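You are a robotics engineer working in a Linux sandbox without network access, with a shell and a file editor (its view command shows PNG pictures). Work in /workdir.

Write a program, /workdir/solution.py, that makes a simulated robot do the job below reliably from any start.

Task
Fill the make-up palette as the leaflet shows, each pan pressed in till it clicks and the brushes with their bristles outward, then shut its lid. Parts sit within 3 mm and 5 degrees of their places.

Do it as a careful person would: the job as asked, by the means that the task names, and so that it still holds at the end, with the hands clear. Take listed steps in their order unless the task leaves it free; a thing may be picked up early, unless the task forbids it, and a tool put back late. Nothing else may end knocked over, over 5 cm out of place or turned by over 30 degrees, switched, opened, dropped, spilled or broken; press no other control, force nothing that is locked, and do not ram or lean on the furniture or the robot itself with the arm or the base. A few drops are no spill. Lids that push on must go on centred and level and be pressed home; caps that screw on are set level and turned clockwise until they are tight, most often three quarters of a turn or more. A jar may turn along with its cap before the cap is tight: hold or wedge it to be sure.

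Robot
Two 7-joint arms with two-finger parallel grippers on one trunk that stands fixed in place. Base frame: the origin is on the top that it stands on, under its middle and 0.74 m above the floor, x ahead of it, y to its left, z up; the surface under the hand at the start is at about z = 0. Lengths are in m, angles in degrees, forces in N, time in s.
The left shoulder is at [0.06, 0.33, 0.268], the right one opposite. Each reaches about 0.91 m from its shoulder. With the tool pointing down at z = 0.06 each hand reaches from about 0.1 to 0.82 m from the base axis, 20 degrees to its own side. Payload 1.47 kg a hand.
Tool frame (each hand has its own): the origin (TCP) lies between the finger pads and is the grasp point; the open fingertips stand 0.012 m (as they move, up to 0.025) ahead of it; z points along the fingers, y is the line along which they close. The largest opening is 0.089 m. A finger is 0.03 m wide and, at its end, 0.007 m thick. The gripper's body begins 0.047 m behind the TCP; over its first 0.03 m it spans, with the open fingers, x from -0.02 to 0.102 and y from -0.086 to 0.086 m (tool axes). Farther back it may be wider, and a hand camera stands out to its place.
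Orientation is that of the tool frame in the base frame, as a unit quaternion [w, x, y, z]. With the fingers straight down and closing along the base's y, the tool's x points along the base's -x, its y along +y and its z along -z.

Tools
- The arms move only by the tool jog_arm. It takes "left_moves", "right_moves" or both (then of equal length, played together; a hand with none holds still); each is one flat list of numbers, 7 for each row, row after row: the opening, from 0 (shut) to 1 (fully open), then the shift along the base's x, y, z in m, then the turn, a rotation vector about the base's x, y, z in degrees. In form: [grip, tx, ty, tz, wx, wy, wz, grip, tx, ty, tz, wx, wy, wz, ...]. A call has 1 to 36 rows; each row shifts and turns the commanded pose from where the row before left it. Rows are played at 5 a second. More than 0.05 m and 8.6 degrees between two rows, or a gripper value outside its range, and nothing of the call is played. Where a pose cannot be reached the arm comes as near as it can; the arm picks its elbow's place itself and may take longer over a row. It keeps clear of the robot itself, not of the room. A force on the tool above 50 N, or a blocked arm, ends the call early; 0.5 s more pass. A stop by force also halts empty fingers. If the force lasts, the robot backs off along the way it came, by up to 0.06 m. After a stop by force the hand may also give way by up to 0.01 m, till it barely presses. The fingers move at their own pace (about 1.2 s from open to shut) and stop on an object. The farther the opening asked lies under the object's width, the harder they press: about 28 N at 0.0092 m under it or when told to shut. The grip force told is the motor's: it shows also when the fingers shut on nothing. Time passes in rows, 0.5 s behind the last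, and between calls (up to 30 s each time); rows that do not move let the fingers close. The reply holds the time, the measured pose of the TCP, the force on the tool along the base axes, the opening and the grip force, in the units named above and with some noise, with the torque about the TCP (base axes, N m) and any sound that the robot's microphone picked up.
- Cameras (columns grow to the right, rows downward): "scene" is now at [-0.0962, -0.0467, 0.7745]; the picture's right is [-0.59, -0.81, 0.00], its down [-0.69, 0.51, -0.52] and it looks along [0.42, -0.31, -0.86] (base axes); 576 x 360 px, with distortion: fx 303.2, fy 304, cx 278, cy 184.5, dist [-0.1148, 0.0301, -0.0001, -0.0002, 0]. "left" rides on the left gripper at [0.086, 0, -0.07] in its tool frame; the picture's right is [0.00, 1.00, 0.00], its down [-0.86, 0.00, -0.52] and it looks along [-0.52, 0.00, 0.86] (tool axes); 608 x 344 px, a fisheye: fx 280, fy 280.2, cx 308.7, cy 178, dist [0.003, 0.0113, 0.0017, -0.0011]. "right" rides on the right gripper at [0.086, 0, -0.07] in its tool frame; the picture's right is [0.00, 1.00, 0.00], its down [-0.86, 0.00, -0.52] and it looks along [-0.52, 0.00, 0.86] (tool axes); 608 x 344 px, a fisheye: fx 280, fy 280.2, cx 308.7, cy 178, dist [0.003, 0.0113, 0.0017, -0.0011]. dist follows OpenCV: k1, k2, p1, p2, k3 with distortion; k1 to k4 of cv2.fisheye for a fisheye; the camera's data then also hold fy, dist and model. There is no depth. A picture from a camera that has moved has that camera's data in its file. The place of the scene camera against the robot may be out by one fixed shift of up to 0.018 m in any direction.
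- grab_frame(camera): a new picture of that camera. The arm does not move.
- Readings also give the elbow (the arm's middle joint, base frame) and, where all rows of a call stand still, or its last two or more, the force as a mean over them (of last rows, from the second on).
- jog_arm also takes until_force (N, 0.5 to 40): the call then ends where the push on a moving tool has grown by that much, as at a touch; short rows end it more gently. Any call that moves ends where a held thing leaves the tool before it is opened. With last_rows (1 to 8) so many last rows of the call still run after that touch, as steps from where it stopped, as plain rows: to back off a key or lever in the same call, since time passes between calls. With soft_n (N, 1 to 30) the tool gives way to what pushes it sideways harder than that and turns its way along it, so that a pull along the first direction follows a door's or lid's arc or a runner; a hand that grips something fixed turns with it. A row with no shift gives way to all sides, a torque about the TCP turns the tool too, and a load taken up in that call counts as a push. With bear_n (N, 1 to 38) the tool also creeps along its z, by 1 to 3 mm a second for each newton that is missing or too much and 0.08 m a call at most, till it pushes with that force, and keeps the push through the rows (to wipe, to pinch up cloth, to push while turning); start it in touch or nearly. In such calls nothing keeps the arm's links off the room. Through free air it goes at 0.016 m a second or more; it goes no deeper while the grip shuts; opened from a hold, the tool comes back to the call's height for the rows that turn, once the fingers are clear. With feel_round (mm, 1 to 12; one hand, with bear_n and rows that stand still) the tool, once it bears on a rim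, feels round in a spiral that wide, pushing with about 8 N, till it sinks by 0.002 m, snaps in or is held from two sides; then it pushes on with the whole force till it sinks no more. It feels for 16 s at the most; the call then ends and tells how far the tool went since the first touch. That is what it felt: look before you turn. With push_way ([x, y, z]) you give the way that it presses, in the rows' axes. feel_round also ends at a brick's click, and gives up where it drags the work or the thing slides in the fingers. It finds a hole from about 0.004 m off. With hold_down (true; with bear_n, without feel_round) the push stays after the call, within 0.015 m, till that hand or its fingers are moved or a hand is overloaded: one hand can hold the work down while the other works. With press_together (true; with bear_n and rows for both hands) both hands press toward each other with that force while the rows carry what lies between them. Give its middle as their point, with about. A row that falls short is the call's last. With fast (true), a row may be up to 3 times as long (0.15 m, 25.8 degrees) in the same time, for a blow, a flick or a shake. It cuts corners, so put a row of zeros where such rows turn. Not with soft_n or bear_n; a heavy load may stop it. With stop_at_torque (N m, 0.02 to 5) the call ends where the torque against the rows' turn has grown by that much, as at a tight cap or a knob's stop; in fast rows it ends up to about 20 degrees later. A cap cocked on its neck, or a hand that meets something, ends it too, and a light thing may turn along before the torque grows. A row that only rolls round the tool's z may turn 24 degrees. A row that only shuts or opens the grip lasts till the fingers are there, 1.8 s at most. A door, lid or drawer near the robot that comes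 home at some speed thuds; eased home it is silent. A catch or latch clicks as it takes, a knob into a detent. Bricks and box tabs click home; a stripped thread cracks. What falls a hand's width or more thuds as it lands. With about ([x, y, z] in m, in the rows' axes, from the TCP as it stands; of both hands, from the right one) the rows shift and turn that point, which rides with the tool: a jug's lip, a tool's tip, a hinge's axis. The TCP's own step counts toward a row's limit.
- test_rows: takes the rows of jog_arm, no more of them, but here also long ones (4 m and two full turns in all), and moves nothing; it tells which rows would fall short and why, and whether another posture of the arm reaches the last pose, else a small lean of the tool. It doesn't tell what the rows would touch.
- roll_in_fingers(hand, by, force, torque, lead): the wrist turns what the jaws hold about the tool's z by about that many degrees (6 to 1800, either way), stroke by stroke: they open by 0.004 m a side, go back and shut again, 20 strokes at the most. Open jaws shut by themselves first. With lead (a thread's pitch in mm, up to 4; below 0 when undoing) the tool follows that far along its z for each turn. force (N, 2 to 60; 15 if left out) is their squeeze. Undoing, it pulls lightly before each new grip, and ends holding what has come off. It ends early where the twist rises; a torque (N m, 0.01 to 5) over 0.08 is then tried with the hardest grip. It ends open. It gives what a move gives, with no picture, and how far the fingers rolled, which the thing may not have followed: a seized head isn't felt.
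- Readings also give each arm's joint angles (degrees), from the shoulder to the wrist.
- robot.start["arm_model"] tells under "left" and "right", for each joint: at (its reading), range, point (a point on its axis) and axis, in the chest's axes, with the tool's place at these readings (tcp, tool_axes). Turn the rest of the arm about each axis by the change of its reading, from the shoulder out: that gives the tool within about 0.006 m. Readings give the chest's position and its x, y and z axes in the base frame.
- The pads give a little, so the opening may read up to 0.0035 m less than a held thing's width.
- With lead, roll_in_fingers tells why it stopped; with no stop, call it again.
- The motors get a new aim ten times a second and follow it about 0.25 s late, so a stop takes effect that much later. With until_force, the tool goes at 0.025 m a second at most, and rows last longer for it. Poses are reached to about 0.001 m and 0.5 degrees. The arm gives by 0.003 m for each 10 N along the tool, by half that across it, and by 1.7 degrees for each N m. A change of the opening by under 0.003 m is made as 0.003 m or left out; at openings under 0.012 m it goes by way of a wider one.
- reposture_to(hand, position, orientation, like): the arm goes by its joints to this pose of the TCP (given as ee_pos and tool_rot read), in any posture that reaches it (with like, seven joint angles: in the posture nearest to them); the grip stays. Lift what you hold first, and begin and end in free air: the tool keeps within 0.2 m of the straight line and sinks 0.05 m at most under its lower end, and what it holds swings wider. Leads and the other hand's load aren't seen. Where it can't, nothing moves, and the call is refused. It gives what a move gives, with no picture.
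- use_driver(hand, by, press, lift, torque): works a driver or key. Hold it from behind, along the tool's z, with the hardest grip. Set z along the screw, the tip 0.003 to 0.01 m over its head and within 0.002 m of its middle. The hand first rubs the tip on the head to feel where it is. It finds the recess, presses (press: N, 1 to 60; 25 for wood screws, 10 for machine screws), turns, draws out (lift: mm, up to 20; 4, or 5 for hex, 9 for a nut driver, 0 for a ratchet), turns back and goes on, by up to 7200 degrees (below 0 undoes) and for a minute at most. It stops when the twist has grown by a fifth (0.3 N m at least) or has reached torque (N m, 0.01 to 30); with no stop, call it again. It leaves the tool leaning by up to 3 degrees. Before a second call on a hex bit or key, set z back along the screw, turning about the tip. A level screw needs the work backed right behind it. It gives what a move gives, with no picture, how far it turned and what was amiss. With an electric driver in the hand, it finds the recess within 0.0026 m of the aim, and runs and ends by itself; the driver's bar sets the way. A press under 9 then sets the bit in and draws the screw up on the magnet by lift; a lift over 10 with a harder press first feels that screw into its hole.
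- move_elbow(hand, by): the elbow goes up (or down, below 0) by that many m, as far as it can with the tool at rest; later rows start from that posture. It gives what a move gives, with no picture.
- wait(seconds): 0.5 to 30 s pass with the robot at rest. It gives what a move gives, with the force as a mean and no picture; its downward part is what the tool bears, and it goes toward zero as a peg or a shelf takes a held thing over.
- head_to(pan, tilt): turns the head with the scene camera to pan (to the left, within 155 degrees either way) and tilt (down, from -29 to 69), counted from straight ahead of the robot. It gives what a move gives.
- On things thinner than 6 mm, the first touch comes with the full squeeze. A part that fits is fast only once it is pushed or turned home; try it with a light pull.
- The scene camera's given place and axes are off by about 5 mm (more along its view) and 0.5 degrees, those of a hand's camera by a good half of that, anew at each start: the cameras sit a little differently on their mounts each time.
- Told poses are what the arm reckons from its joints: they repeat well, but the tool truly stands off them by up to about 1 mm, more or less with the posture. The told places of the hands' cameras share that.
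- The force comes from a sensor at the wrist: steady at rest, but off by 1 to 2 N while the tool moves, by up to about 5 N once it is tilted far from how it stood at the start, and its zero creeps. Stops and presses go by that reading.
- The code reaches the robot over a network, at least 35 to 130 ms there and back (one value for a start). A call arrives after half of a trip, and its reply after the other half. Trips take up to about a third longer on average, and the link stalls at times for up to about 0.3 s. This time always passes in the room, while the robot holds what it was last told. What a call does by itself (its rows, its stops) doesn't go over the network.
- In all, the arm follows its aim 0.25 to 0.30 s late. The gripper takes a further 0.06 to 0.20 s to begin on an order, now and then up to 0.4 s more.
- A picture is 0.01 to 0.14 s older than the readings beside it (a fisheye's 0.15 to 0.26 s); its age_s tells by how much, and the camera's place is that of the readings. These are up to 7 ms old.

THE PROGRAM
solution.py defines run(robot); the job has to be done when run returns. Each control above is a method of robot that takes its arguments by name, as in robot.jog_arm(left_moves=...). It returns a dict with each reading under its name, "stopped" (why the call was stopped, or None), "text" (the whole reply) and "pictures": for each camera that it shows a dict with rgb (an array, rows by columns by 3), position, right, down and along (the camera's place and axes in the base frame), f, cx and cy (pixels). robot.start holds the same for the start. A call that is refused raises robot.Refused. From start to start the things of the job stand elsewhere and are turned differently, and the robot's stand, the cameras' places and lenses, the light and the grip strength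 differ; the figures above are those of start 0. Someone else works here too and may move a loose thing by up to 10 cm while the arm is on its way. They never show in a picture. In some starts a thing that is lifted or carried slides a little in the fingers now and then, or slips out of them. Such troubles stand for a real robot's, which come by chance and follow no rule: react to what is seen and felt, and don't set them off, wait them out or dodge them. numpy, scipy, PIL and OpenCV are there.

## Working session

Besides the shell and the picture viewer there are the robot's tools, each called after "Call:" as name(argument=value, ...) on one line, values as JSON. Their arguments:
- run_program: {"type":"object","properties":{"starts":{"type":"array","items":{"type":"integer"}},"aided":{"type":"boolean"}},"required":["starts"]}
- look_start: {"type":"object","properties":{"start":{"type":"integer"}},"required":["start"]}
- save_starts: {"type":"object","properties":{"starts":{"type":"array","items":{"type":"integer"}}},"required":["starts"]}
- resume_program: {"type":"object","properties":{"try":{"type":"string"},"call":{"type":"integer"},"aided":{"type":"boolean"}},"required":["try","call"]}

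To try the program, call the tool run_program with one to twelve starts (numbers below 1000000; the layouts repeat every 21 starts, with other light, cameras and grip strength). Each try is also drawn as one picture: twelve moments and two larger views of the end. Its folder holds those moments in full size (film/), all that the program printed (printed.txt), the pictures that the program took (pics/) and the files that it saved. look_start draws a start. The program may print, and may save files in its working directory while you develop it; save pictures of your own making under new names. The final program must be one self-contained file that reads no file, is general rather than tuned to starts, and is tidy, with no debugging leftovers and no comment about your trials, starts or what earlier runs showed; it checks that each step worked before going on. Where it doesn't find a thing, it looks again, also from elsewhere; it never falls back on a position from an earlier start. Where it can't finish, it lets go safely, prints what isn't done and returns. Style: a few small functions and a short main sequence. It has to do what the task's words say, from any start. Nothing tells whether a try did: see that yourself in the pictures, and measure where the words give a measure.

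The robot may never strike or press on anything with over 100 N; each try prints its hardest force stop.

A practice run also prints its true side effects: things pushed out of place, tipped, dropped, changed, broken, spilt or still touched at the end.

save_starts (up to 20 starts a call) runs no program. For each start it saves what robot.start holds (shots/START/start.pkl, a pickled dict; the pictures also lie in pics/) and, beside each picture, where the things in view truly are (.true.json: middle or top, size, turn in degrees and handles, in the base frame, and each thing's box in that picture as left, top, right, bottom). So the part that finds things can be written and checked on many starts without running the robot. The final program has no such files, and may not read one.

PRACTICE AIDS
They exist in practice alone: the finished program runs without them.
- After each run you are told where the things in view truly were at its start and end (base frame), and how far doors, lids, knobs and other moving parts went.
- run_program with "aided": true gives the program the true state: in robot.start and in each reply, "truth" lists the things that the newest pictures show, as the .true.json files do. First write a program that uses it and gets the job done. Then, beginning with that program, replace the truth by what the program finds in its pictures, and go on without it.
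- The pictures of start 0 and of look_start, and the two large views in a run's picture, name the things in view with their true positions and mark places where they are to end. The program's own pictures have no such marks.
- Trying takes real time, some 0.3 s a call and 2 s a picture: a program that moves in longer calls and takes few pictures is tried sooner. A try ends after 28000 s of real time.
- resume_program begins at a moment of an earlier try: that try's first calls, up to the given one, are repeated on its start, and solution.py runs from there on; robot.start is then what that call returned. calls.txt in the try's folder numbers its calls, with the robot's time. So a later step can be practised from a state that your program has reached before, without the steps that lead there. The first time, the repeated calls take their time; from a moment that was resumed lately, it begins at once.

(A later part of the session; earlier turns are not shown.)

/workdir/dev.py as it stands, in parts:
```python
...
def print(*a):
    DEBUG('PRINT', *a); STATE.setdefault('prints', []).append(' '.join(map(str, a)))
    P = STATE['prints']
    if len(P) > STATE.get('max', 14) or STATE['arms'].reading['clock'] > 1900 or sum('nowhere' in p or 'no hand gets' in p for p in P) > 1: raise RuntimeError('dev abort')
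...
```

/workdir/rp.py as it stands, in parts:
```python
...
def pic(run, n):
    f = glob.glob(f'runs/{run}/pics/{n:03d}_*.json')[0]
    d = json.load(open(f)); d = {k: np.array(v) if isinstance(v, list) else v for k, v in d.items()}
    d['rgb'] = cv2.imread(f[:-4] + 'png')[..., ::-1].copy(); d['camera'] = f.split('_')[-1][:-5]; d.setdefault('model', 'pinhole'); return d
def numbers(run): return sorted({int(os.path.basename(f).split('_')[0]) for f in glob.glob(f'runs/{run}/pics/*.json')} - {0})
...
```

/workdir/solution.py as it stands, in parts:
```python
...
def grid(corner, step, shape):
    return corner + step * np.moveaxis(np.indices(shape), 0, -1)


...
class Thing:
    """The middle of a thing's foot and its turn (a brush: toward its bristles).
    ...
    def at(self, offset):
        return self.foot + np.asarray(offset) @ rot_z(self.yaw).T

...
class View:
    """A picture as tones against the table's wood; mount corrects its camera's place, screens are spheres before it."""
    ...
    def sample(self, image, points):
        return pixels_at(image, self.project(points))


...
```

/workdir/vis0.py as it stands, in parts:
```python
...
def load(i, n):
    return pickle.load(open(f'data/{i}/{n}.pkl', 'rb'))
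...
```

Call:
run_program(starts=[46,48,50,52,53,54])

```text
start 46: the program ran to its end; ended at 1060 s after 551 calls; force stops 0; side effects: none; picture: runs/041_start46/film.png
truly, at the start (base frame, m): make-up palette middle [0.26, -0.377, 0.007], turned -85.0 degrees; pink eye brush middle [0.424, -0.272, 0.005], turned -109.0 degrees; white eye brush middle [0.437, -0.588, 0.005], turned 53.0 degrees; champagne eye shadow pan middle [0.129, -0.604, 0.006], turned 16.0 degrees; gilt eye shadow pan middle [0.218, -0.067, 0.006], turned 85.0 degrees; copper eye shadow pan middle [0.27, -0.571, 0.006], turned 175.0 degrees; cocoa eye shadow pan middle [0.155, -0.078, 0.006], turned -91.0 degrees; plum eye shadow pan middle [-0.011, -0.228, 0.006], turned 47.0 degrees; frost eye shadow pan middle [0.239, -0.64, 0.006], turned 121.0 degrees; slate eye shadow pan middle [0.314, -0.122, 0.006], turned -59.0 degrees; moss eye shadow pan middle [0.142, -0.455, 0.006], turned -179.0 degrees; lagoon eye shadow pan middle [0.498, -0.668, 0.006], turned -148.0 degrees; navy eye shadow pan middle [0.201, -0.135, 0.006], turned 30.0 degrees; petal blush pan middle [0.425, -0.431, 0.006], turned 113.0 degrees; poppy blush pan middle [0.053, -0.088, 0.006], turned -79.0 degrees; header card middle [0.401, 0.075, 0.104], turned -90.0 degrees
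truly, at the end (base frame, m): make-up palette middle [0.252, -0.38, 0.007], turned -86.0 degrees; pink eye brush middle [0.249, -0.322, 0.013], turned 94.0 degrees; white eye brush middle [0.256, -0.436, 0.013], turned -86.0 degrees; champagne eye shadow pan middle [0.285, -0.279, 0.014], turned 94.0 degrees; gilt eye shadow pan middle [0.288, -0.314, 0.014], turned 4.0 degrees; copper eye shadow pan middle [0.29, -0.35, 0.014], turned -176.0 degrees; cocoa eye shadow pan middle [0.293, -0.385, 0.014], turned -86.0 degrees; plum eye shadow pan middle [0.296, -0.421, 0.014], turned -85.0 degrees; frost eye shadow pan middle [0.206, -0.285, 0.014], turned -176.0 degrees; slate eye shadow pan middle [0.208, -0.32, 0.014], turned -86.0 degrees; moss eye shadow pan middle [0.211, -0.356, 0.014], turned -86.0 degrees; lagoon eye shadow pan middle [0.213, -0.391, 0.014], turned -177.0 degrees; navy eye shadow pan middle [0.216, -0.426, 0.014], turned -86.0 degrees; petal blush pan middle [0.299, -0.468, 0.014], turned 168.0 degrees; poppy blush pan middle [0.219, -0.473, 0.014], turned -120.0 degrees; lipstick rack middle [0.299, 0.608, 0.008], turned -90.0 degrees
truly, parts that move: make-up palette lid turns from 0 (shut) to 140 (open) degrees: 140 at the start, -0 to 140 on the way, -0 at the end
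the fingers did not get hold of petal
The palette is filled and shut.

start 48: the program ran to its end; ended at 1006 s after 540 calls; force stops 0; side effects: none; picture: runs/041_start48/film.png
truly, at the start (base frame, m): make-up palette middle [0.282, -0.298, 0.007], turned -92.0 degrees; pink eye brush middle [0.173, -0.018, 0.005], turned 162.0 degrees; white eye brush middle [0.398, -0.385, 0.005], turned -114.0 degrees; champagne eye shadow pan middle [0.418, -0.57, 0.006], turned 25.0 degrees; gilt eye shadow pan middle [0.358, -0.134, 0.006], turned -135.0 degrees; copper eye shadow pan middle [0.405, -0.48, 0.006], turned 50.0 degrees; cocoa eye shadow pan middle [0.16, -0.123, 0.006], turned -126.0 degrees; plum eye shadow pan middle [0.117, -0.191, 0.006], turned -47.0 degrees; frost eye shadow pan middle [0.21, -0.524, 0.006], turned 70.0 degrees; slate eye shadow pan middle [0.312, 0.003, 0.006], turned 12.0 degrees; moss eye shadow pan middle [0.123, -0.46, 0.006], turned -22.0 degrees; lagoon eye shadow pan middle [0.215, -0.606, 0.006], turned -126.0 degrees; navy eye shadow pan middle [0.411, -0.004, 0.006], turned 128.0 degrees; petal blush pan middle [0.048, -0.484, 0.006], turned -132.0 degrees; poppy blush pan middle [0.329, -0.058, 0.006], turned 109.0 degrees; make-up palette lid middle [0.412, -0.303, 0.052], turned to 140.0 degrees (shut 0.0, open 140.0)
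truly, at the end (base frame, m): make-up palette middle [0.293, -0.282, 0.007], turned -90.0 degrees; pink eye brush middle [0.293, -0.226, 0.013], turned 90.0 degrees; white eye brush middle [0.293, -0.34, 0.013], turned -90.0 degrees; champagne eye shadow pan middle [0.333, -0.184, 0.014], turned 90.0 degrees; gilt eye shadow pan middle [0.333, -0.22, 0.014], turned -180.0 degrees; copper eye shadow pan middle [0.333, -0.255, 0.014], turned 90.0 degrees; cocoa eye shadow pan middle [0.333, -0.291, 0.014], turned -90.0 degrees; plum eye shadow pan middle [0.333, -0.326, 0.014], turned 0.0 degrees; frost eye shadow pan middle [0.253, -0.184, 0.014], turned -180.0 degrees; slate eye shadow pan middle [0.253, -0.22, 0.014], turned 0.0 degrees; moss eye shadow pan middle [0.253, -0.255, 0.014], turned 90.0 degrees; lagoon eye shadow pan middle [0.253, -0.291, 0.014], turned -90.0 degrees; navy eye shadow pan middle [0.253, -0.326, 0.014], turned 90.0 degrees; petal blush pan middle [0.333, -0.373, 0.014], turned -12.0 degrees; poppy blush pan middle [0.253, -0.373, 0.014], turned 43.0 degrees; violet tester lipstick middle [0.221, 0.656, 0.043], turned -90.0 degrees
truly, parts that move: make-up palette lid turns from 0 (shut) to 140 (open) degrees: 140 at the start, -0 to 140 on the way, -0 at the end
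the fingers did not get hold of copper
white brush lies otherwise than was planned for
the lid has not followed the fingers
The palette is filled and shut.

start 50: the program ran to its end; ended at 1175 s after 611 calls; force stops 0; side effects: none; picture: runs/041_start50/film.png
truly, at the start (base frame, m): make-up palette middle [0.207, -0.149, 0.007], turned -87.0 degrees; pink eye brush middle [0.323, -0.052, 0.005], turned -87.0 degrees; white eye brush middle [0.312, -0.418, 0.005], turned -116.0 degrees; champagne eye shadow pan middle [0.383, -0.199, 0.006], turned 153.0 degrees; gilt eye shadow pan middle [0.099, 0.017, 0.006], turned 172.0 degrees; copper eye shadow pan middle [0.143, -0.409, 0.006], turned 159.0 degrees; cocoa eye shadow pan middle [0.239, 0.093, 0.006], turned -19.0 degrees; plum eye shadow pan middle [0.069, 0.23, 0.006], turned 147.0 degrees; frost eye shadow pan middle [0.328, -0.282, 0.006], turned 143.0 degrees; slate eye shadow pan middle [0.087, -0.183, 0.006], turned 156.0 degrees; moss eye shadow pan middle [0.133, -0.483, 0.006], turned -8.0 degrees; lagoon eye shadow pan middle [-0.021, -0.189, 0.006], turned 154.0 degrees; navy eye shadow pan middle [0.092, -0.041, 0.006], turned -69.0 degrees; petal blush pan middle [0.462, -0.377, 0.006], turned -54.0 degrees; poppy blush pan middle [0.076, 0.151, 0.006], turned 151.0 degrees; make-up palette lid middle [0.337, -0.143, 0.052], turned to 140.0 degrees (shut 0.0, open 140.0)
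truly, at the end (base frame, m): make-up palette middle [0.224, -0.14, 0.007], turned -83.0 degrees; pink eye brush middle [0.217, -0.084, 0.013], turned 97.0 degrees; white eye brush middle [0.231, -0.198, 0.013], turned -83.0 degrees; champagne eye shadow pan middle [0.252, -0.038, 0.014], turned -173.0 degrees; gilt eye shadow pan middle [0.256, -0.073, 0.014], turned -83.0 degrees; copper eye shadow pan middle [0.261, -0.108, 0.014], turned -83.0 degrees; cocoa eye shadow pan middle [0.265, -0.143, 0.014], turned -83.0 degrees; plum eye shadow pan middle [0.269, -0.179, 0.014], turned 7.0 degrees; frost eye shadow pan middle [0.173, -0.047, 0.014], turned 97.0 degrees; slate eye shadow pan middle [0.177, -0.083, 0.014], turned 7.0 degrees; moss eye shadow pan middle [0.181, -0.118, 0.014], turned 97.0 degrees; lagoon eye shadow pan middle [0.186, -0.153, 0.014], turned 7.0 degrees; navy eye shadow pan middle [0.19, -0.188, 0.014], turned 7.0 degrees; petal blush pan middle [0.275, -0.225, 0.014], turned 178.0 degrees; poppy blush pan middle [0.196, -0.235, 0.014], turned 143.0 degrees; grey tier bar middle [0.205, 0.6, 0.009], turned -90.0 degrees
truly, parts that move: make-up palette lid turns from 0 (shut) to 140 (open) degrees: 140 at the start, -0 to 140 on the way, -0 at the end
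the way of the right arm is not clear
The palette is filled and shut.

start 52: the program ran to its end; ended at 1035 s after 530 calls; force stops 0; side effects: none; picture: runs/041_start52/film.png
truly, at the start (base frame, m): make-up palette middle [0.235, -0.159, 0.007], turned -87.0 degrees; pink eye brush middle [0.126, 0.04, 0.005], turned 178.0 degrees; white eye brush middle [0.257, -0.458, 0.005], turned -44.0 degrees; champagne eye shadow pan middle [0.262, -0.364, 0.006], turned 133.0 degrees; gilt eye shadow pan middle [0.134, 0.109, 0.006], turned 130.0 degrees; copper eye shadow pan middle [0.369, -0.367, 0.006], turned 132.0 degrees; cocoa eye shadow pan middle [0.221, 0.096, 0.006], turned 176.0 degrees; plum eye shadow pan middle [0.309, 0.018, 0.006], turned 83.0 degrees; frost eye shadow pan middle [0.188, -0.375, 0.006], turned -88.0 degrees; slate eye shadow pan middle [0.339, 0.102, 0.006], turned 70.0 degrees; moss eye shadow pan middle [0.059, -0.445, 0.006], turned 174.0 degrees; lagoon eye shadow pan middle [0.084, -0.09, 0.006], turned -70.0 degrees; navy eye shadow pan middle [0.431, 0.185, 0.006], turned 8.0 degrees; petal blush pan middle [0.365, -0.266, 0.006], turned -90.0 degrees; poppy blush pan middle [0.002, -0.108, 0.006], turned -45.0 degrees; header card middle [0.351, 0.325, 0.104], turned -90.0 degrees
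truly, at the end (base frame, m): make-up palette middle [0.234, -0.16, 0.007], turned -85.0 degrees; pink eye brush middle [0.228, -0.103, 0.013], turned 95.0 degrees; white eye brush middle [0.238, -0.215, 0.013], turned -85.0 degrees; champagne eye shadow pan middle [0.266, -0.059, 0.014], turned -175.0 degrees; gilt eye shadow pan middle [0.269, -0.094, 0.014], turned 94.0 degrees; copper eye shadow pan middle [0.272, -0.13, 0.014], turned -175.0 degrees; cocoa eye shadow pan middle [0.275, -0.165, 0.014], turned 95.0 degrees; plum eye shadow pan middle [0.278, -0.2, 0.014], turned 95.0 degrees; frost eye shadow pan middle [0.186, -0.066, 0.014], turned 5.0 degrees; slate eye shadow pan middle [0.189, -0.101, 0.014], turned 5.0 degrees; moss eye shadow pan middle [0.192, -0.136, 0.014], turned -85.0 degrees; lagoon eye shadow pan middle [0.195, -0.172, 0.014], turned 5.0 degrees; navy eye shadow pan middle [0.198, -0.207, 0.014], turned -85.0 degrees; petal blush pan middle [0.281, -0.247, 0.014], turned 110.0 degrees; poppy blush pan middle [0.202, -0.254, 0.014], turned 64.0 degrees; grey tier bar middle [0.205, 0.6, 0.009], turned -90.0 degrees
truly, parts that move: make-up palette lid turns from 0 (shut) to 140 (open) degrees: 140 at the start, -0 to 140 on the way, -0 at the end
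the fingers did not get hold of petal
the right arm found no way
The palette is filled and shut.

start 53: the program ran to its end; ended at 951 s after 520 calls; force stops 0; side effects: none; picture: runs/041_start53/film.png
truly, at the start (base frame, m): make-up palette middle [0.296, -0.185, 0.007], turned 12.0 degrees; pink eye brush middle [0.177, 0.043, 0.005], turned 6.0 degrees; white eye brush middle [0.056, -0.143, 0.005], turned -88.0 degrees; champagne eye shadow pan middle [0.375, -0.364, 0.006], turned 166.0 degrees; gilt eye shadow pan middle [0.333, -0.049, 0.006], turned -134.0 degrees; copper eye shadow pan middle [0.279, -0.421, 0.006], turned -33.0 degrees; cocoa eye shadow pan middle [0.192, -0.054, 0.006], turned 159.0 degrees; plum eye shadow pan middle [0.411, 0.005, 0.006], turned -156.0 degrees; frost eye shadow pan middle [0.191, -0.426, 0.006], turned 111.0 degrees; slate eye shadow pan middle [0.197, 0.103, 0.006], turned -119.0 degrees; moss eye shadow pan middle [0.262, -0.51, 0.006], turned 0.0 degrees; lagoon eye shadow pan middle [0.418, -0.525, 0.006], turned -112.0 degrees; navy eye shadow pan middle [0.118, -0.03, 0.006], turned -168.0 degrees; petal blush pan middle [0.318, -0.487, 0.006], turned 12.0 degrees; poppy blush pan middle [0.28, 0.062, 0.006], turned -165.0 degrees; leaflet middle [0.567, -0.23, 0.133], turned -94.0 degrees
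truly, at the end (base frame, m): make-up palette middle [0.309, -0.203, 0.007], turned 9.0 degrees; pink eye brush middle [0.253, -0.212, 0.013], turned -170.0 degrees; white eye brush middle [0.364, -0.195, 0.013], turned 9.0 degrees; champagne eye shadow pan middle [0.205, -0.18, 0.014], turned -81.0 degrees; gilt eye shadow pan middle [0.24, -0.174, 0.014], turned -171.0 degrees; copper eye shadow pan middle [0.275, -0.168, 0.014], turned 9.0 degrees; cocoa eye shadow pan middle [0.31, -0.163, 0.014], turned 99.0 degrees; plum eye shadow pan middle [0.345, -0.157, 0.014], turned 10.0 degrees; frost eye shadow pan middle [0.219, -0.259, 0.014], turned -171.0 degrees; slate eye shadow pan middle [0.254, -0.253, 0.014], turned -81.0 degrees; moss eye shadow pan middle [0.289, -0.247, 0.014], turned -81.0 degrees; lagoon eye shadow pan middle [0.324, -0.242, 0.014], turned -171.0 degrees; navy eye shadow pan middle [0.359, -0.236, 0.014], turned -81.0 degrees; petal blush pan middle [0.392, -0.149, 0.014], turned 172.0 degrees; poppy blush pan middle [0.405, -0.228, 0.014], turned 171.0 degrees; sand tester lipstick middle [0.221, 0.808, 0.043], turned -90.0 degrees
truly, parts that move: make-up palette lid turns from 0 (shut) to 140 (open) degrees: 140 at the start, -0 to 140 on the way, -0 at the end
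the fingers did not get hold of lagoon
The palette is filled and shut.

start 54: the program ran to its end; ended at 794 s after 454 calls; force stops 0; side effects: none; picture: runs/041_start54/film.png
truly, at the start (base frame, m): make-up palette middle [0.263, -0.176, 0.007], turned -90.0 degrees; pink eye brush middle [0.27, 0.049, 0.005], turned -114.0 degrees; white eye brush middle [0.224, -0.411, 0.005], turned -164.0 degrees; champagne eye shadow pan middle [0.373, -0.474, 0.006], turned -38.0 degrees; gilt eye shadow pan middle [0.099, -0.104, 0.006], turned -114.0 degrees; copper eye shadow pan middle [0.113, -0.225, 0.006], turned 9.0 degrees; cocoa eye shadow pan middle [0.157, -0.117, 0.006], turned -89.0 degrees; plum eye shadow pan middle [0.185, 0.056, 0.006], turned 15.0 degrees; frost eye shadow pan middle [0.453, -0.338, 0.006], turned 68.0 degrees; slate eye shadow pan middle [0.188, -0.001, 0.006], turned 49.0 degrees; moss eye shadow pan middle [0.164, -0.518, 0.006], turned 133.0 degrees; lagoon eye shadow pan middle [0.392, -0.363, 0.006], turned 167.0 degrees; navy eye shadow pan middle [0.197, 0.122, 0.006], turned -100.0 degrees; petal blush pan middle [0.065, -0.471, 0.006], turned -86.0 degrees; poppy blush pan middle [0.342, 0.012, 0.006], turned -18.0 degrees; make-up palette lid middle [0.393, -0.176, 0.052], turned to 140.0 degrees (shut 0.0, open 140.0)
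truly, at the end (base frame, m): make-up palette middle [0.268, -0.174, 0.007], turned -89.0 degrees; pink eye brush middle [0.266, -0.117, 0.013], turned 91.0 degrees; white eye brush middle [0.27, -0.232, 0.013], turned -89.0 degrees; champagne eye shadow pan middle [0.306, -0.075, 0.014], turned 1.0 degrees; gilt eye shadow pan middle [0.307, -0.11, 0.014], turned 2.0 degrees; copper eye shadow pan middle [0.308, -0.146, 0.014], turned 91.0 degrees; cocoa eye shadow pan middle [0.308, -0.181, 0.014], turned -89.0 degrees; plum eye shadow pan middle [0.309, -0.217, 0.014], turned 1.0 degrees; frost eye shadow pan middle [0.226, -0.077, 0.014], turned 92.0 degrees; slate eye shadow pan middle [0.227, -0.112, 0.014], turned 1.0 degrees; moss eye shadow pan middle [0.228, -0.148, 0.014], turned -178.0 degrees; lagoon eye shadow pan middle [0.229, -0.183, 0.014], turned -179.0 degrees; navy eye shadow pan middle [0.229, -0.219, 0.014], turned -89.0 degrees; petal blush pan middle [0.311, -0.264, 0.014], turned 36.0 degrees; poppy blush pan middle [0.231, -0.266, 0.014], turned -40.0 degrees; violet tester lipstick middle [0.221, 0.756, 0.043], turned -90.0 degrees
truly, parts that move: make-up palette lid turns from 0 (shut) to 140 (open) degrees: 140 at the start, -0 to 140 on the way, -0 at the end
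gilt slipped out
the fingers did not get hold of poppy
The palette is filled and shut.
```

View /workdir/runs/041_start54/film.png

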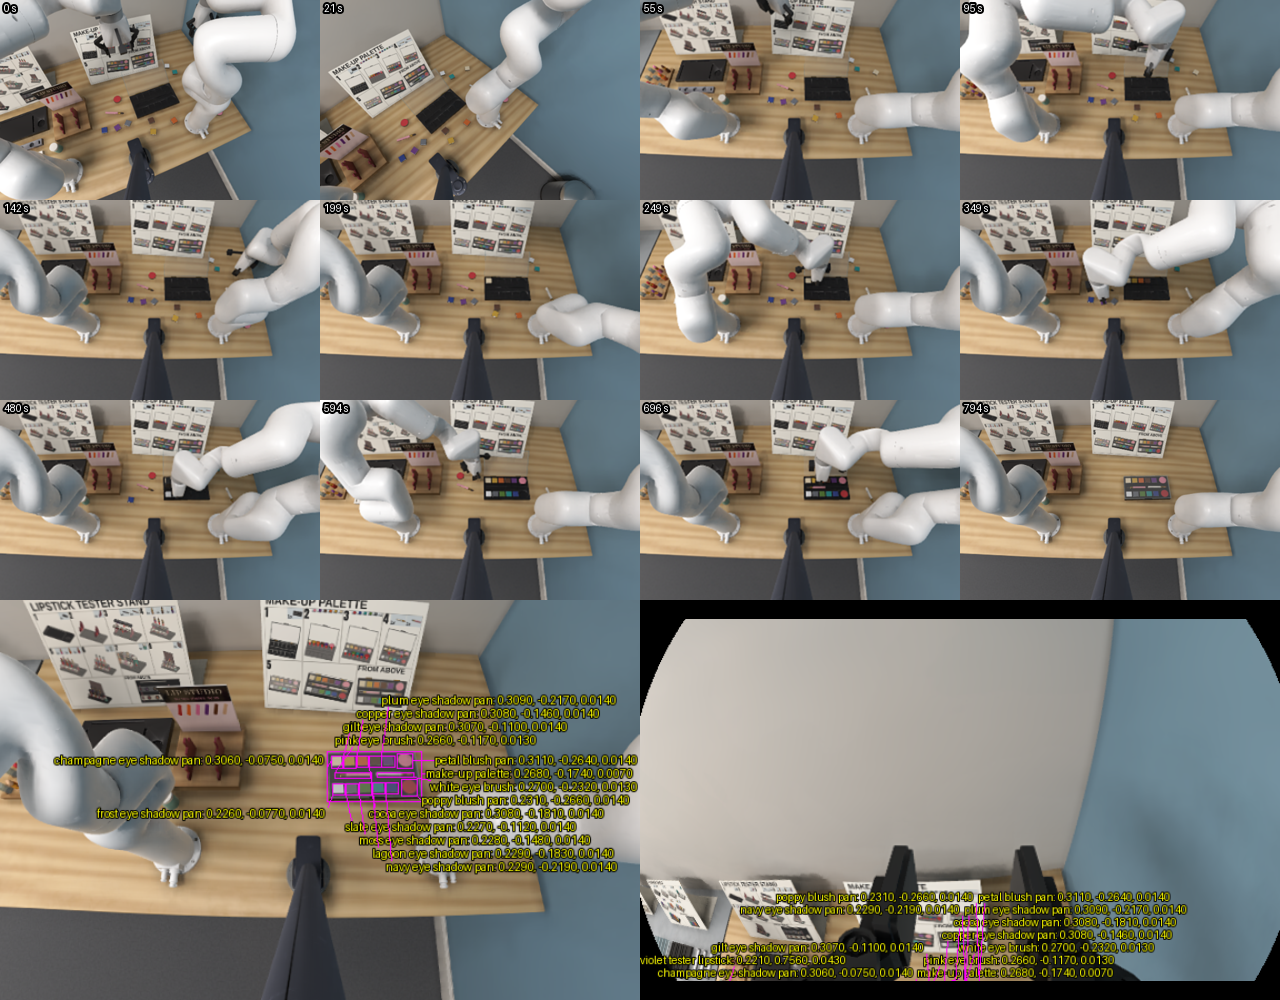

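Call:
run_program(starts=[55,58,60,61,63,56])

```text
start 55: the program ran to its end; ended at 832 s after 465 calls; force stops 0; side effects: none; picture: runs/042_start55/film.png
truly, at the start (base frame, m): make-up palette middle [0.286, -0.197, 0.007], turned -85.0 degrees; pink eye brush middle [0.327, 0.021, 0.005], turned -175.0 degrees; white eye brush middle [0.306, -0.509, 0.005], turned -99.0 degrees; champagne eye shadow pan middle [0.328, -0.414, 0.006], turned 114.0 degrees; gilt eye shadow pan middle [0.115, 0.166, 0.006], turned -108.0 degrees; copper eye shadow pan middle [0.061, -0.195, 0.006], turned 111.0 degrees; cocoa eye shadow pan middle [0.481, 0.015, 0.006], turned 5.0 degrees; plum eye shadow pan middle [0.172, 0.098, 0.006], turned 85.0 degrees; frost eye shadow pan middle [0.244, -0.504, 0.006], turned -111.0 degrees; slate eye shadow pan middle [0.059, -0.083, 0.006], turned -105.0 degrees; moss eye shadow pan middle [0.455, -0.359, 0.006], turned -104.0 degrees; lagoon eye shadow pan middle [0.161, -0.368, 0.006], turned 31.0 degrees; navy eye shadow pan middle [0.17, -0.184, 0.006], turned 148.0 degrees; petal blush pan middle [0.157, -0.528, 0.006], turned 70.0 degrees; poppy blush pan middle [0.24, 0.061, 0.006], turned -179.0 degrees; make-up palette lid middle [0.415, -0.185, 0.052], turned to 140.0 degrees (shut 0.0, open 140.0)
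truly, at the end (base frame, m): make-up palette middle [0.281, -0.198, 0.007], turned -83.0 degrees; pink eye brush middle [0.274, -0.141, 0.013], turned 96.0 degrees; white eye brush middle [0.288, -0.255, 0.013], turned -83.0 degrees; champagne eye shadow pan middle [0.31, -0.096, 0.014], turned 97.0 degrees; gilt eye shadow pan middle [0.314, -0.131, 0.014], turned 6.0 degrees; copper eye shadow pan middle [0.318, -0.166, 0.014], turned -173.0 degrees; cocoa eye shadow pan middle [0.322, -0.201, 0.014], turned 7.0 degrees; plum eye shadow pan middle [0.326, -0.237, 0.014], turned 7.0 degrees; frost eye shadow pan middle [0.23, -0.105, 0.014], turned 7.0 degrees; slate eye shadow pan middle [0.234, -0.14, 0.014], turned -173.0 degrees; moss eye shadow pan middle [0.239, -0.175, 0.014], turned -83.0 degrees; lagoon eye shadow pan middle [0.243, -0.211, 0.014], turned 97.0 degrees; navy eye shadow pan middle [0.247, -0.246, 0.014], turned 97.0 degrees; petal blush pan middle [0.332, -0.283, 0.014], turned 91.0 degrees; poppy blush pan middle [0.252, -0.293, 0.014], turned 143.0 degrees; violet tester lipstick middle [0.221, 0.756, 0.043], turned -90.0 degrees
truly, parts that move: make-up palette lid turns from 0 (shut) to 140 (open) degrees: 140 at the start, -0 to 140 on the way, -0 at the end
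the fingers did not get hold of champagne
the right arm found no way
the right arm found no way
the right arm found no way
the right arm found no way
The palette is filled and shut.

start 58: the program ran to its end; ended at 905 s after 491 calls; force stops 0; side effects: none; picture: runs/042_start58/film.png
truly, at the start (base frame, m): make-up palette middle [0.282, -0.341, 0.007], turned 160.0 degrees; pink eye brush middle [0.496, -0.15, 0.005], turned -70.0 degrees; white eye brush middle [0.264, -0.698, 0.005], turned -20.0 degrees; champagne eye shadow pan middle [0.242, -0.593, 0.006], turned 70.0 degrees; gilt eye shadow pan middle [0.23, -0.099, 0.006], turned 139.0 degrees; copper eye shadow pan middle [0.101, -0.664, 0.006], turned -141.0 degrees; cocoa eye shadow pan middle [0.297, -0.064, 0.006], turned -139.0 degrees; plum eye shadow pan middle [0.325, -0.16, 0.006], turned 127.0 degrees; frost eye shadow pan middle [0.349, -0.692, 0.006], turned -117.0 degrees; slate eye shadow pan middle [0.198, -0.183, 0.006], turned -111.0 degrees; moss eye shadow pan middle [0.237, -0.499, 0.006], turned -74.0 degrees; lagoon eye shadow pan middle [0.412, -0.56, 0.006], turned -100.0 degrees; navy eye shadow pan middle [-0.002, -0.231, 0.006], turned 123.0 degrees; petal blush pan middle [0.318, -0.571, 0.006], turned -32.0 degrees; poppy blush pan middle [0.12, 0.006, 0.006], turned -112.0 degrees; header card middle [0.401, 0.075, 0.104], turned -90.0 degrees
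truly, at the end (base frame, m): make-up palette middle [0.294, -0.348, 0.007], turned 160.0 degrees; pink eye brush middle [0.348, -0.367, 0.013], turned -19.0 degrees; white eye brush middle [0.239, -0.329, 0.013], turned 160.0 degrees; champagne eye shadow pan middle [0.373, -0.419, 0.014], turned 160.0 degrees; gilt eye shadow pan middle [0.34, -0.407, 0.014], turned -20.0 degrees; copper eye shadow pan middle [0.306, -0.395, 0.014], turned 160.0 degrees; cocoa eye shadow pan middle [0.273, -0.383, 0.014], turned -110.0 degrees; plum eye shadow pan middle [0.239, -0.371, 0.014], turned 70.0 degrees; frost eye shadow pan middle [0.4, -0.343, 0.014], turned -110.0 degrees; slate eye shadow pan middle [0.367, -0.331, 0.014], turned -20.0 degrees; moss eye shadow pan middle [0.333, -0.319, 0.014], turned -20.0 degrees; lagoon eye shadow pan middle [0.3, -0.307, 0.014], turned -20.0 degrees; navy eye shadow pan middle [0.266, -0.295, 0.014], turned -19.0 degrees; petal blush pan middle [0.195, -0.355, 0.014], turned 38.0 degrees; poppy blush pan middle [0.222, -0.28, 0.014], turned -58.0 degrees; sand tester lipstick middle [0.221, 0.608, 0.043], turned -90.0 degrees
truly, parts that move: make-up palette lid turns from 0 (shut) to 140 (open) degrees: 140 at the start, -0 to 140 on the way, -0 at the end
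frost slipped out
the fingers did not get hold of moss
The palette is filled and shut.

start 60: the program ran to its end; ended at 837 s after 467 calls; force stops 0; side effects: none; picture: runs/042_start60/film.png
truly, at the start (base frame, m): make-up palette middle [0.249, -0.188, 0.007], turned -88.0 degrees; pink eye brush middle [0.411, 0.022, 0.005], turned 126.0 degrees; white eye brush middle [0.377, -0.395, 0.005], turned -138.0 degrees; champagne eye shadow pan middle [0.287, -0.435, 0.006], turned -37.0 degrees; gilt eye shadow pan middle [0.236, -0.028, 0.006], turned 78.0 degrees; copper eye shadow pan middle [0.142, -0.452, 0.006], turned -84.0 degrees; cocoa eye shadow pan middle [0.288, 0.114, 0.006], turned 90.0 degrees; plum eye shadow pan middle [0.13, -0.207, 0.006], turned 125.0 degrees; frost eye shadow pan middle [0.198, -0.528, 0.006], turned 121.0 degrees; slate eye shadow pan middle [0.29, 0.004, 0.006], turned 28.0 degrees; moss eye shadow pan middle [0.168, -0.398, 0.006], turned -81.0 degrees; lagoon eye shadow pan middle [0.05, -0.462, 0.006], turned -27.0 degrees; navy eye shadow pan middle [0.193, 0.146, 0.006], turned -28.0 degrees; petal blush pan middle [0.091, -0.111, 0.006], turned -81.0 degrees; poppy blush pan middle [0.063, 0.183, 0.006], turned -13.0 degrees; make-up palette lid middle [0.379, -0.184, 0.052], turned to 140.0 degrees (shut 0.0, open 140.0)
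truly, at the end (base frame, m): make-up palette middle [0.253, -0.186, 0.007], turned -89.0 degrees; pink eye brush middle [0.252, -0.129, 0.013], turned 92.0 degrees; white eye brush middle [0.254, -0.244, 0.013], turned -89.0 degrees; champagne eye shadow pan middle [0.291, -0.087, 0.014], turned 1.0 degrees; gilt eye shadow pan middle [0.292, -0.122, 0.014], turned 91.0 degrees; copper eye shadow pan middle [0.293, -0.158, 0.014], turned 1.0 degrees; cocoa eye shadow pan middle [0.293, -0.193, 0.014], turned 91.0 degrees; plum eye shadow pan middle [0.294, -0.229, 0.014], turned -179.0 degrees; frost eye shadow pan middle [0.211, -0.089, 0.014], turned -179.0 degrees; slate eye shadow pan middle [0.212, -0.124, 0.014], turned 1.0 degrees; moss eye shadow pan middle [0.213, -0.159, 0.014], turned 1.0 degrees; lagoon eye shadow pan middle [0.213, -0.195, 0.014], turned 91.0 degrees; navy eye shadow pan middle [0.214, -0.23, 0.014], turned -179.0 degrees; petal blush pan middle [0.295, -0.276, 0.014], turned -139.0 degrees; poppy blush pan middle [0.215, -0.277, 0.014], turned -13.0 degrees; violet tester lipstick middle [0.221, 0.756, 0.043], turned -90.0 degrees
truly, parts that move: make-up palette lid turns from 0 (shut) to 140 (open) degrees: 140 at the start, -0 to 140 on the way, -0 at the end
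frost slipped out
the fingers did not get hold of frost
the way of the right arm is not clear
The palette is filled and shut.

start 61: the program ran to its end; ended at 783 s after 429 calls; force stops 0; side effects: none; picture: runs/042_start61/film.png
truly, at the start (base frame, m): make-up palette middle [0.289, -0.177, 0.007], turned -101.0 degrees; pink eye brush middle [0.384, 0.051, 0.005], turned 135.0 degrees; white eye brush middle [0.487, -0.454, 0.005], turned 71.0 degrees; champagne eye shadow pan middle [0.436, -0.348, 0.006], turned 166.0 degrees; gilt eye shadow pan middle [0.034, 0.1, 0.006], turned 117.0 degrees; copper eye shadow pan middle [0.088, -0.452, 0.006], turned -161.0 degrees; cocoa eye shadow pan middle [0.145, 0.023, 0.006], turned 79.0 degrees; plum eye shadow pan middle [0.261, 0.086, 0.006], turned 87.0 degrees; frost eye shadow pan middle [0.325, -0.409, 0.006], turned 24.0 degrees; slate eye shadow pan middle [0.167, -0.163, 0.006], turned 3.0 degrees; moss eye shadow pan middle [0.262, -0.354, 0.006], turned 180.0 degrees; lagoon eye shadow pan middle [0.134, -0.258, 0.006], turned -141.0 degrees; navy eye shadow pan middle [0.153, -0.041, 0.006], turned -4.0 degrees; petal blush pan middle [0.266, -0.49, 0.006], turned -12.0 degrees; poppy blush pan middle [0.186, 0.111, 0.006], turned -152.0 degrees; leaflet middle [0.576, -0.097, 0.133], turned -86.0 degrees
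truly, at the end (base frame, m): make-up palette middle [0.311, -0.177, 0.007], turned -100.0 degrees; pink eye brush middle [0.32, -0.121, 0.013], turned 80.0 degrees; white eye brush middle [0.301, -0.233, 0.013], turned -100.0 degrees; champagne eye shadow pan middle [0.368, -0.087, 0.014], turned -100.0 degrees; gilt eye shadow pan middle [0.362, -0.122, 0.014], turned 170.0 degrees; copper eye shadow pan middle [0.355, -0.157, 0.014], turned -10.0 degrees; cocoa eye shadow pan middle [0.349, -0.192, 0.014], turned -100.0 degrees; plum eye shadow pan middle [0.343, -0.227, 0.014], turned -10.0 degrees; frost eye shadow pan middle [0.289, -0.073, 0.014], turned 80.0 degrees; slate eye shadow pan middle [0.283, -0.108, 0.014], turned 80.0 degrees; moss eye shadow pan middle [0.277, -0.143, 0.014], turned -100.0 degrees; lagoon eye shadow pan middle [0.27, -0.178, 0.014], turned -10.0 degrees; navy eye shadow pan middle [0.264, -0.213, 0.014], turned -10.0 degrees; petal blush pan middle [0.335, -0.273, 0.014], turned 22.0 degrees; poppy blush pan middle [0.256, -0.259, 0.014], turned -162.0 degrees; sand tester lipstick middle [0.221, 0.808, 0.043], turned -90.0 degrees
truly, parts that move: make-up palette lid turns from 0 (shut) to 140 (open) degrees: 140 at the start, -0 to 140 on the way, -0 at the end
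The palette is filled and shut.

start 63: the program ran to its end; ended at 969 s after 540 calls; force stops 0; side effects: none; picture: runs/042_start63/film.png
truly, at the start (base frame, m): make-up palette middle [0.279, -0.269, 0.007], turned -84.0 degrees; pink eye brush middle [0.391, -0.011, 0.005], turned -121.0 degrees; white eye brush middle [0.328, -0.606, 0.005], turned 36.0 degrees; champagne eye shadow pan middle [0.343, -0.495, 0.006], turned 13.0 degrees; gilt eye shadow pan middle [0.041, -0.136, 0.006], turned -178.0 degrees; copper eye shadow pan middle [0.162, -0.374, 0.006], turned -166.0 degrees; cocoa eye shadow pan middle [0.167, 0.064, 0.006], turned 139.0 degrees; plum eye shadow pan middle [0.283, 0.048, 0.006], turned 149.0 degrees; frost eye shadow pan middle [0.05, -0.451, 0.006], turned -108.0 degrees; slate eye shadow pan middle [0.389, -0.102, 0.006], turned 6.0 degrees; moss eye shadow pan middle [0.411, -0.532, 0.006], turned -177.0 degrees; lagoon eye shadow pan middle [0.22, -0.524, 0.006], turned 28.0 degrees; navy eye shadow pan middle [0.11, -0.191, 0.006], turned 138.0 degrees; petal blush pan middle [0.141, -0.597, 0.006], turned -133.0 degrees; poppy blush pan middle [0.144, -0.003, 0.006], turned -153.0 degrees; header card middle [0.401, 0.175, 0.104], turned -90.0 degrees
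truly, at the end (base frame, m): make-up palette middle [0.295, -0.269, 0.007], turned -82.0 degrees; pink eye brush middle [0.287, -0.212, 0.013], turned 97.0 degrees; white eye brush middle [0.302, -0.326, 0.013], turned -83.0 degrees; champagne eye shadow pan middle [0.322, -0.167, 0.014], turned 98.0 degrees; gilt eye shadow pan middle [0.327, -0.202, 0.014], turned -82.0 degrees; copper eye shadow pan middle [0.331, -0.237, 0.014], turned -82.0 degrees; cocoa eye shadow pan middle [0.336, -0.272, 0.014], turned 98.0 degrees; plum eye shadow pan middle [0.341, -0.307, 0.014], turned -173.0 degrees; frost eye shadow pan middle [0.243, -0.177, 0.014], turned 8.0 degrees; slate eye shadow pan middle [0.247, -0.212, 0.014], turned 8.0 degrees; moss eye shadow pan middle [0.252, -0.247, 0.014], turned -83.0 degrees; lagoon eye shadow pan middle [0.257, -0.283, 0.014], turned 98.0 degrees; navy eye shadow pan middle [0.261, -0.318, 0.014], turned 98.0 degrees; petal blush pan middle [0.347, -0.354, 0.014], turned -28.0 degrees; poppy blush pan middle [0.268, -0.364, 0.014], turned -146.0 degrees; violet tester lipstick middle [0.221, 0.656, 0.043], turned -90.0 degrees
truly, parts that move: make-up palette lid turns from 0 (shut) to 140 (open) degrees: 140 at the start, -0 to 140 on the way, -0 at the end
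copper slipped out
the fingers did not get hold of plum
petal slipped out
The palette is filled and shut.

start 56: the program ran to its end; ended at 988 s after 551 calls; force stops 0; side effects: none; picture: runs/042_start56/film.png
truly, at the start (base frame, m): make-up palette middle [0.284, -0.124, 0.007], turned -92.0 degrees; pink eye brush middle [0.397, 0.005, 0.005], turned -76.0 degrees; white eye brush middle [0.168, -0.318, 0.005], turned -42.0 degrees; champagne eye shadow pan middle [0.138, -0.094, 0.006], turned 49.0 degrees; gilt eye shadow pan middle [0.262, 0.076, 0.006], turned -9.0 degrees; copper eye shadow pan middle [0.252, -0.489, 0.006], turned 51.0 degrees; cocoa eye shadow pan middle [0.26, 0.145, 0.006], turned 4.0 degrees; plum eye shadow pan middle [0.171, -0.028, 0.006], turned 179.0 degrees; frost eye shadow pan middle [0.231, -0.405, 0.006], turned 179.0 degrees; slate eye shadow pan middle [0.077, 0.096, 0.006], turned 92.0 degrees; moss eye shadow pan middle [0.276, -0.43, 0.006], turned 92.0 degrees; lagoon eye shadow pan middle [0.41, -0.24, 0.006], turned -158.0 degrees; navy eye shadow pan middle [0.137, 0.138, 0.006], turned 49.0 degrees; petal blush pan middle [0.423, -0.411, 0.006], turned 10.0 degrees; poppy blush pan middle [0.325, 0.047, 0.006], turned -123.0 degrees; leaflet middle [0.56, -0.134, 0.133], turned -87.0 degrees
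truly, at the end (base frame, m): make-up palette middle [0.277, -0.125, 0.007], turned -89.0 degrees; pink eye brush middle [0.275, -0.069, 0.013], turned 91.0 degrees; white eye brush middle [0.277, -0.184, 0.013], turned -89.0 degrees; champagne eye shadow pan middle [0.314, -0.027, 0.014], turned 91.0 degrees; gilt eye shadow pan middle [0.315, -0.062, 0.014], turned 1.0 degrees; copper eye shadow pan middle [0.316, -0.097, 0.014], turned 92.0 degrees; cocoa eye shadow pan middle [0.317, -0.133, 0.014], turned 1.0 degrees; plum eye shadow pan middle [0.318, -0.168, 0.014], turned 1.0 degrees; frost eye shadow pan middle [0.234, -0.028, 0.014], turned 91.0 degrees; slate eye shadow pan middle [0.235, -0.064, 0.014], turned 1.0 degrees; moss eye shadow pan middle [0.236, -0.099, 0.014], turned -179.0 degrees; lagoon eye shadow pan middle [0.237, -0.135, 0.014], turned 1.0 degrees; navy eye shadow pan middle [0.238, -0.17, 0.014], turned 1.0 degrees; petal blush pan middle [0.319, -0.215, 0.014], turned 71.0 degrees; poppy blush pan middle [0.239, -0.217, 0.014], turned -152.0 degrees; grey tier bar middle [0.255, 0.6, 0.009], turned -90.0 degrees
truly, parts that move: make-up palette lid turns from 0 (shut) to 140 (open) degrees: 140 at the start, -0 to 140 on the way, -0 at the end
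The palette is filled and shut.
```

```bash
cd /workdir; cmp solution.py final_v2.py && echo same; cat rp.py | head -20; cat > t95.py <<'E'
from rp import *
ends={46:(.252,-.38,-86),48:(.293,-.282,-90),50:(.224,-.14,-83),52:(.234,-.16,-85),53:(.309,-.203,9),54:(.268,-.174,-89),
      55:(.281,-.198,-83),58:(.294,-.348,160),60:(.253,-.186,-89),61:(.311,-.177,-100),63:(.295,-.269,-82),56:(.277,-.125,-89)}
ims=[]
for s,(x,y,a) in ends.items():
    run=os.path.basename(glob.glob(f'runs/04[12]_start{s}')[0]); P=Thing('p','palette',np.array([x,y,0]),np.radians(a))
    ns=sorted(numbers(run))[-4:]; row=[]
    for n in (ns[0],ns[1]):
        v=View(pic(run,n)); g=grid(np.array([-.135,-.08,.02]),.00085,(318,188,1))[:,:,0].swapaxes(0,1)[::-1]
        im=v.sample(np.float32(v.picture['rgb']),P.at(g)); im=np.uint8(255*(np.clip(im/255,0,1))**.75)[...,::-1].copy()
        cv2.putText(im,f'{s}:{n}',(2,12),0,.45,(255,255,0)); ims.append(im)
cv2.imwrite('/tmp/e.png',np.vstack([np.hstack(ims[k:k+4]) for k in range(0,24,4)]))
E
python3 t95.py
```

```text
same
from lib import *
import json, glob, os, pickle, time, sys
def pic(run, n):
    f = glob.glob(f'runs/{run}/pics/{n:03d}_*.json')[0]
    d = json.load(open(f)); d = {k: np.array(v) if isinstance(v, list) else v for k, v in d.items()}
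    d['rgb'] = cv2.imread(f[:-4] + 'png')[..., ::-1].copy(); d['camera'] = f.split('_')[-1][:-5]; d.setdefault('model', 'pinhole'); return d
def numbers(run): return sorted({int(os.path.basename(f).split('_')[0]) for f in glob.glob(f'runs/{run}/pics/*.json')} - {0})
def survey_world(run, count=20):
    f = f'runs/{run}/world.pkl'
    if os.path.exists(f): return pickle.load(open(f, 'rb'))
    N = numbers(run)[:count]; V = [View(pic(run, n)) for n in N]
    overall, views = V[2:5], V[5:]; w = World(); w.far_wall = find_wall(overall, X, 2) - .035
    w.wall = -find_wall(views, -Y, 2); w.palette = spot_palette(views, w.wall); fits = []; mount = {}
    for h in HANDS:
        own = [v for v in views if v.picture['camera'] == h]; fits.append(fit_palette(own, w.palette, calibrate=True)); mount[h] = own[0].mount
    p = max(fits, key=lambda fit: fit[1])[0]; w.palette = max(p, replace(p, yaw=p.yaw + np.pi), key=lambda p: hinge_signs(views, p))
    w.wall = -find_wall(views, -Y, 3); w.parts = name_parts([s for v in views for s in spot_parts(v, w)]); w.set_heights(find_heights(overall + views)); w.posture = dict(PARK)
    pickle.dump((w, mount), open(f, 'wb')); return w, mount
```

View /tmp/e.png

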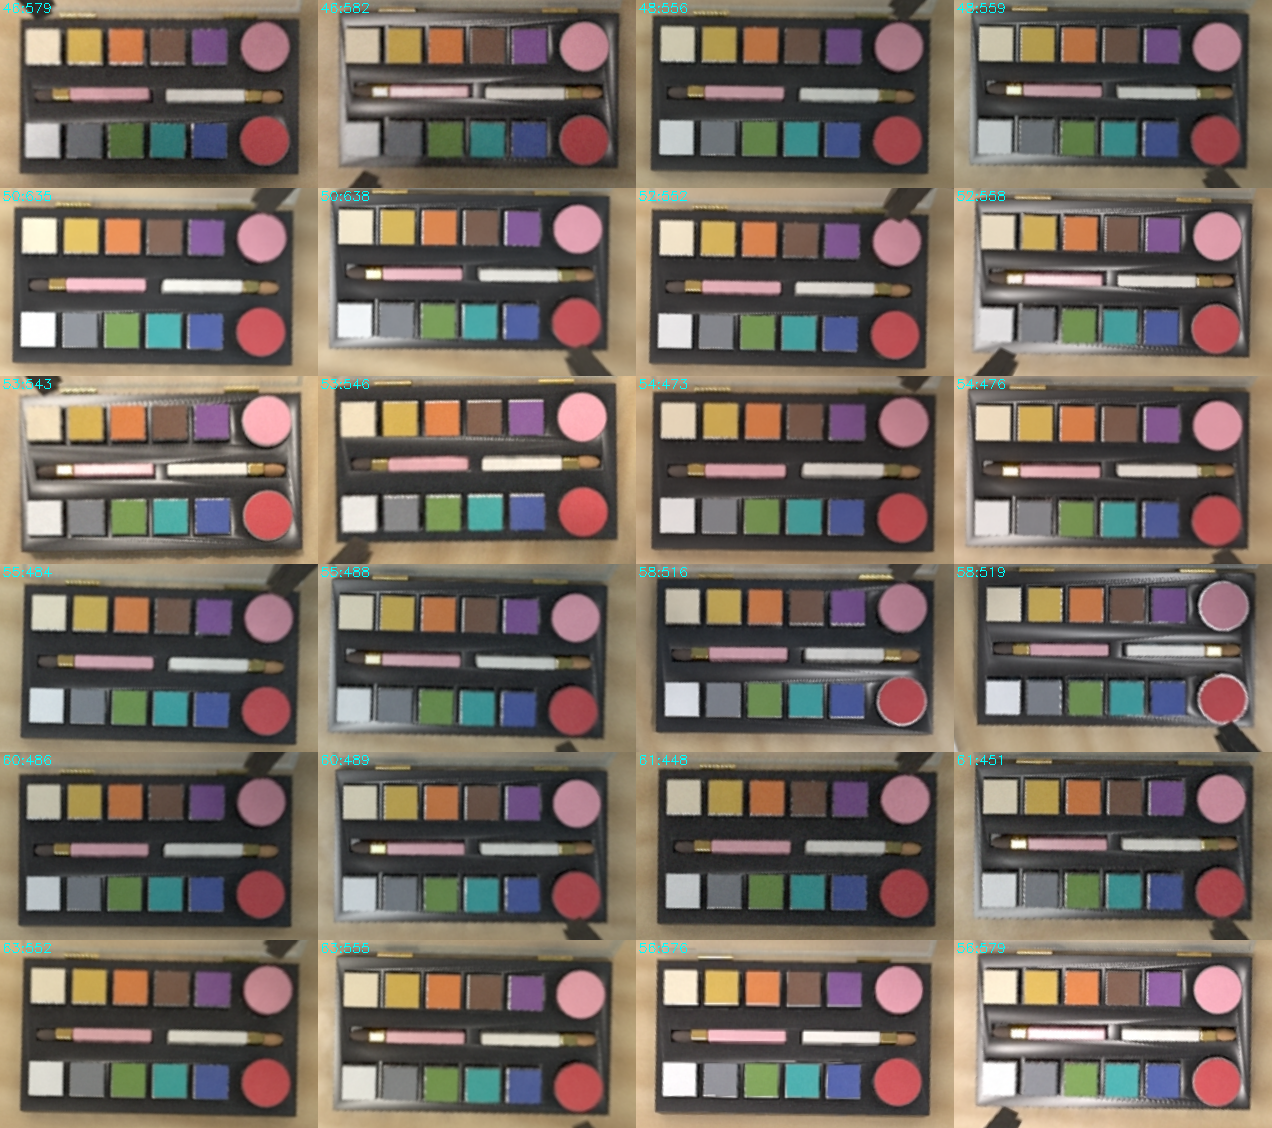

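```bash
cd /workdir; ls shots | head; python3 - <<'E'
import json,glob
f=sorted(glob.glob('shots/*/pics/*scene*.true.json')+glob.glob('shots/*/*scene*.true.json'))[0]; print(f)
T=json.load(open(f))
for t in (T if isinstance(T,list) else T.get('things',T.values())):
    if 'brush' in t.get('name','') or 'palette' in t.get('name',''): print(t)
E
```

```text
0
1
10
11
12
13
14
15
16
17
shots/0/pics/000_scene.true.json
{'name': 'make-up palette', 'centre': [0.279, -0.269, 0.007], 'size': [0.244, 0.136, 0.013], 'yaw': -84.0, 'tilt': 0, 'foot_top_z': [0.0, 0.013], 'box': [217, 153, 295, 235]}
{'name': 'pink eye brush', 'centre': [0.391, -0.011, 0.005], 'size': [0.1, 0.01, 0.01], 'yaw': -121.0, 'tilt': 0, 'foot_top_z': [0.0, 0.01], 'box': [150, 208, 185, 214]}
{'name': 'white eye brush', 'centre': [0.328, -0.606, 0.005], 'size': [0.1, 0.01, 0.01], 'yaw': 36.0, 'tilt': 0, 'foot_top_z': [0.0, 0.01]}
```

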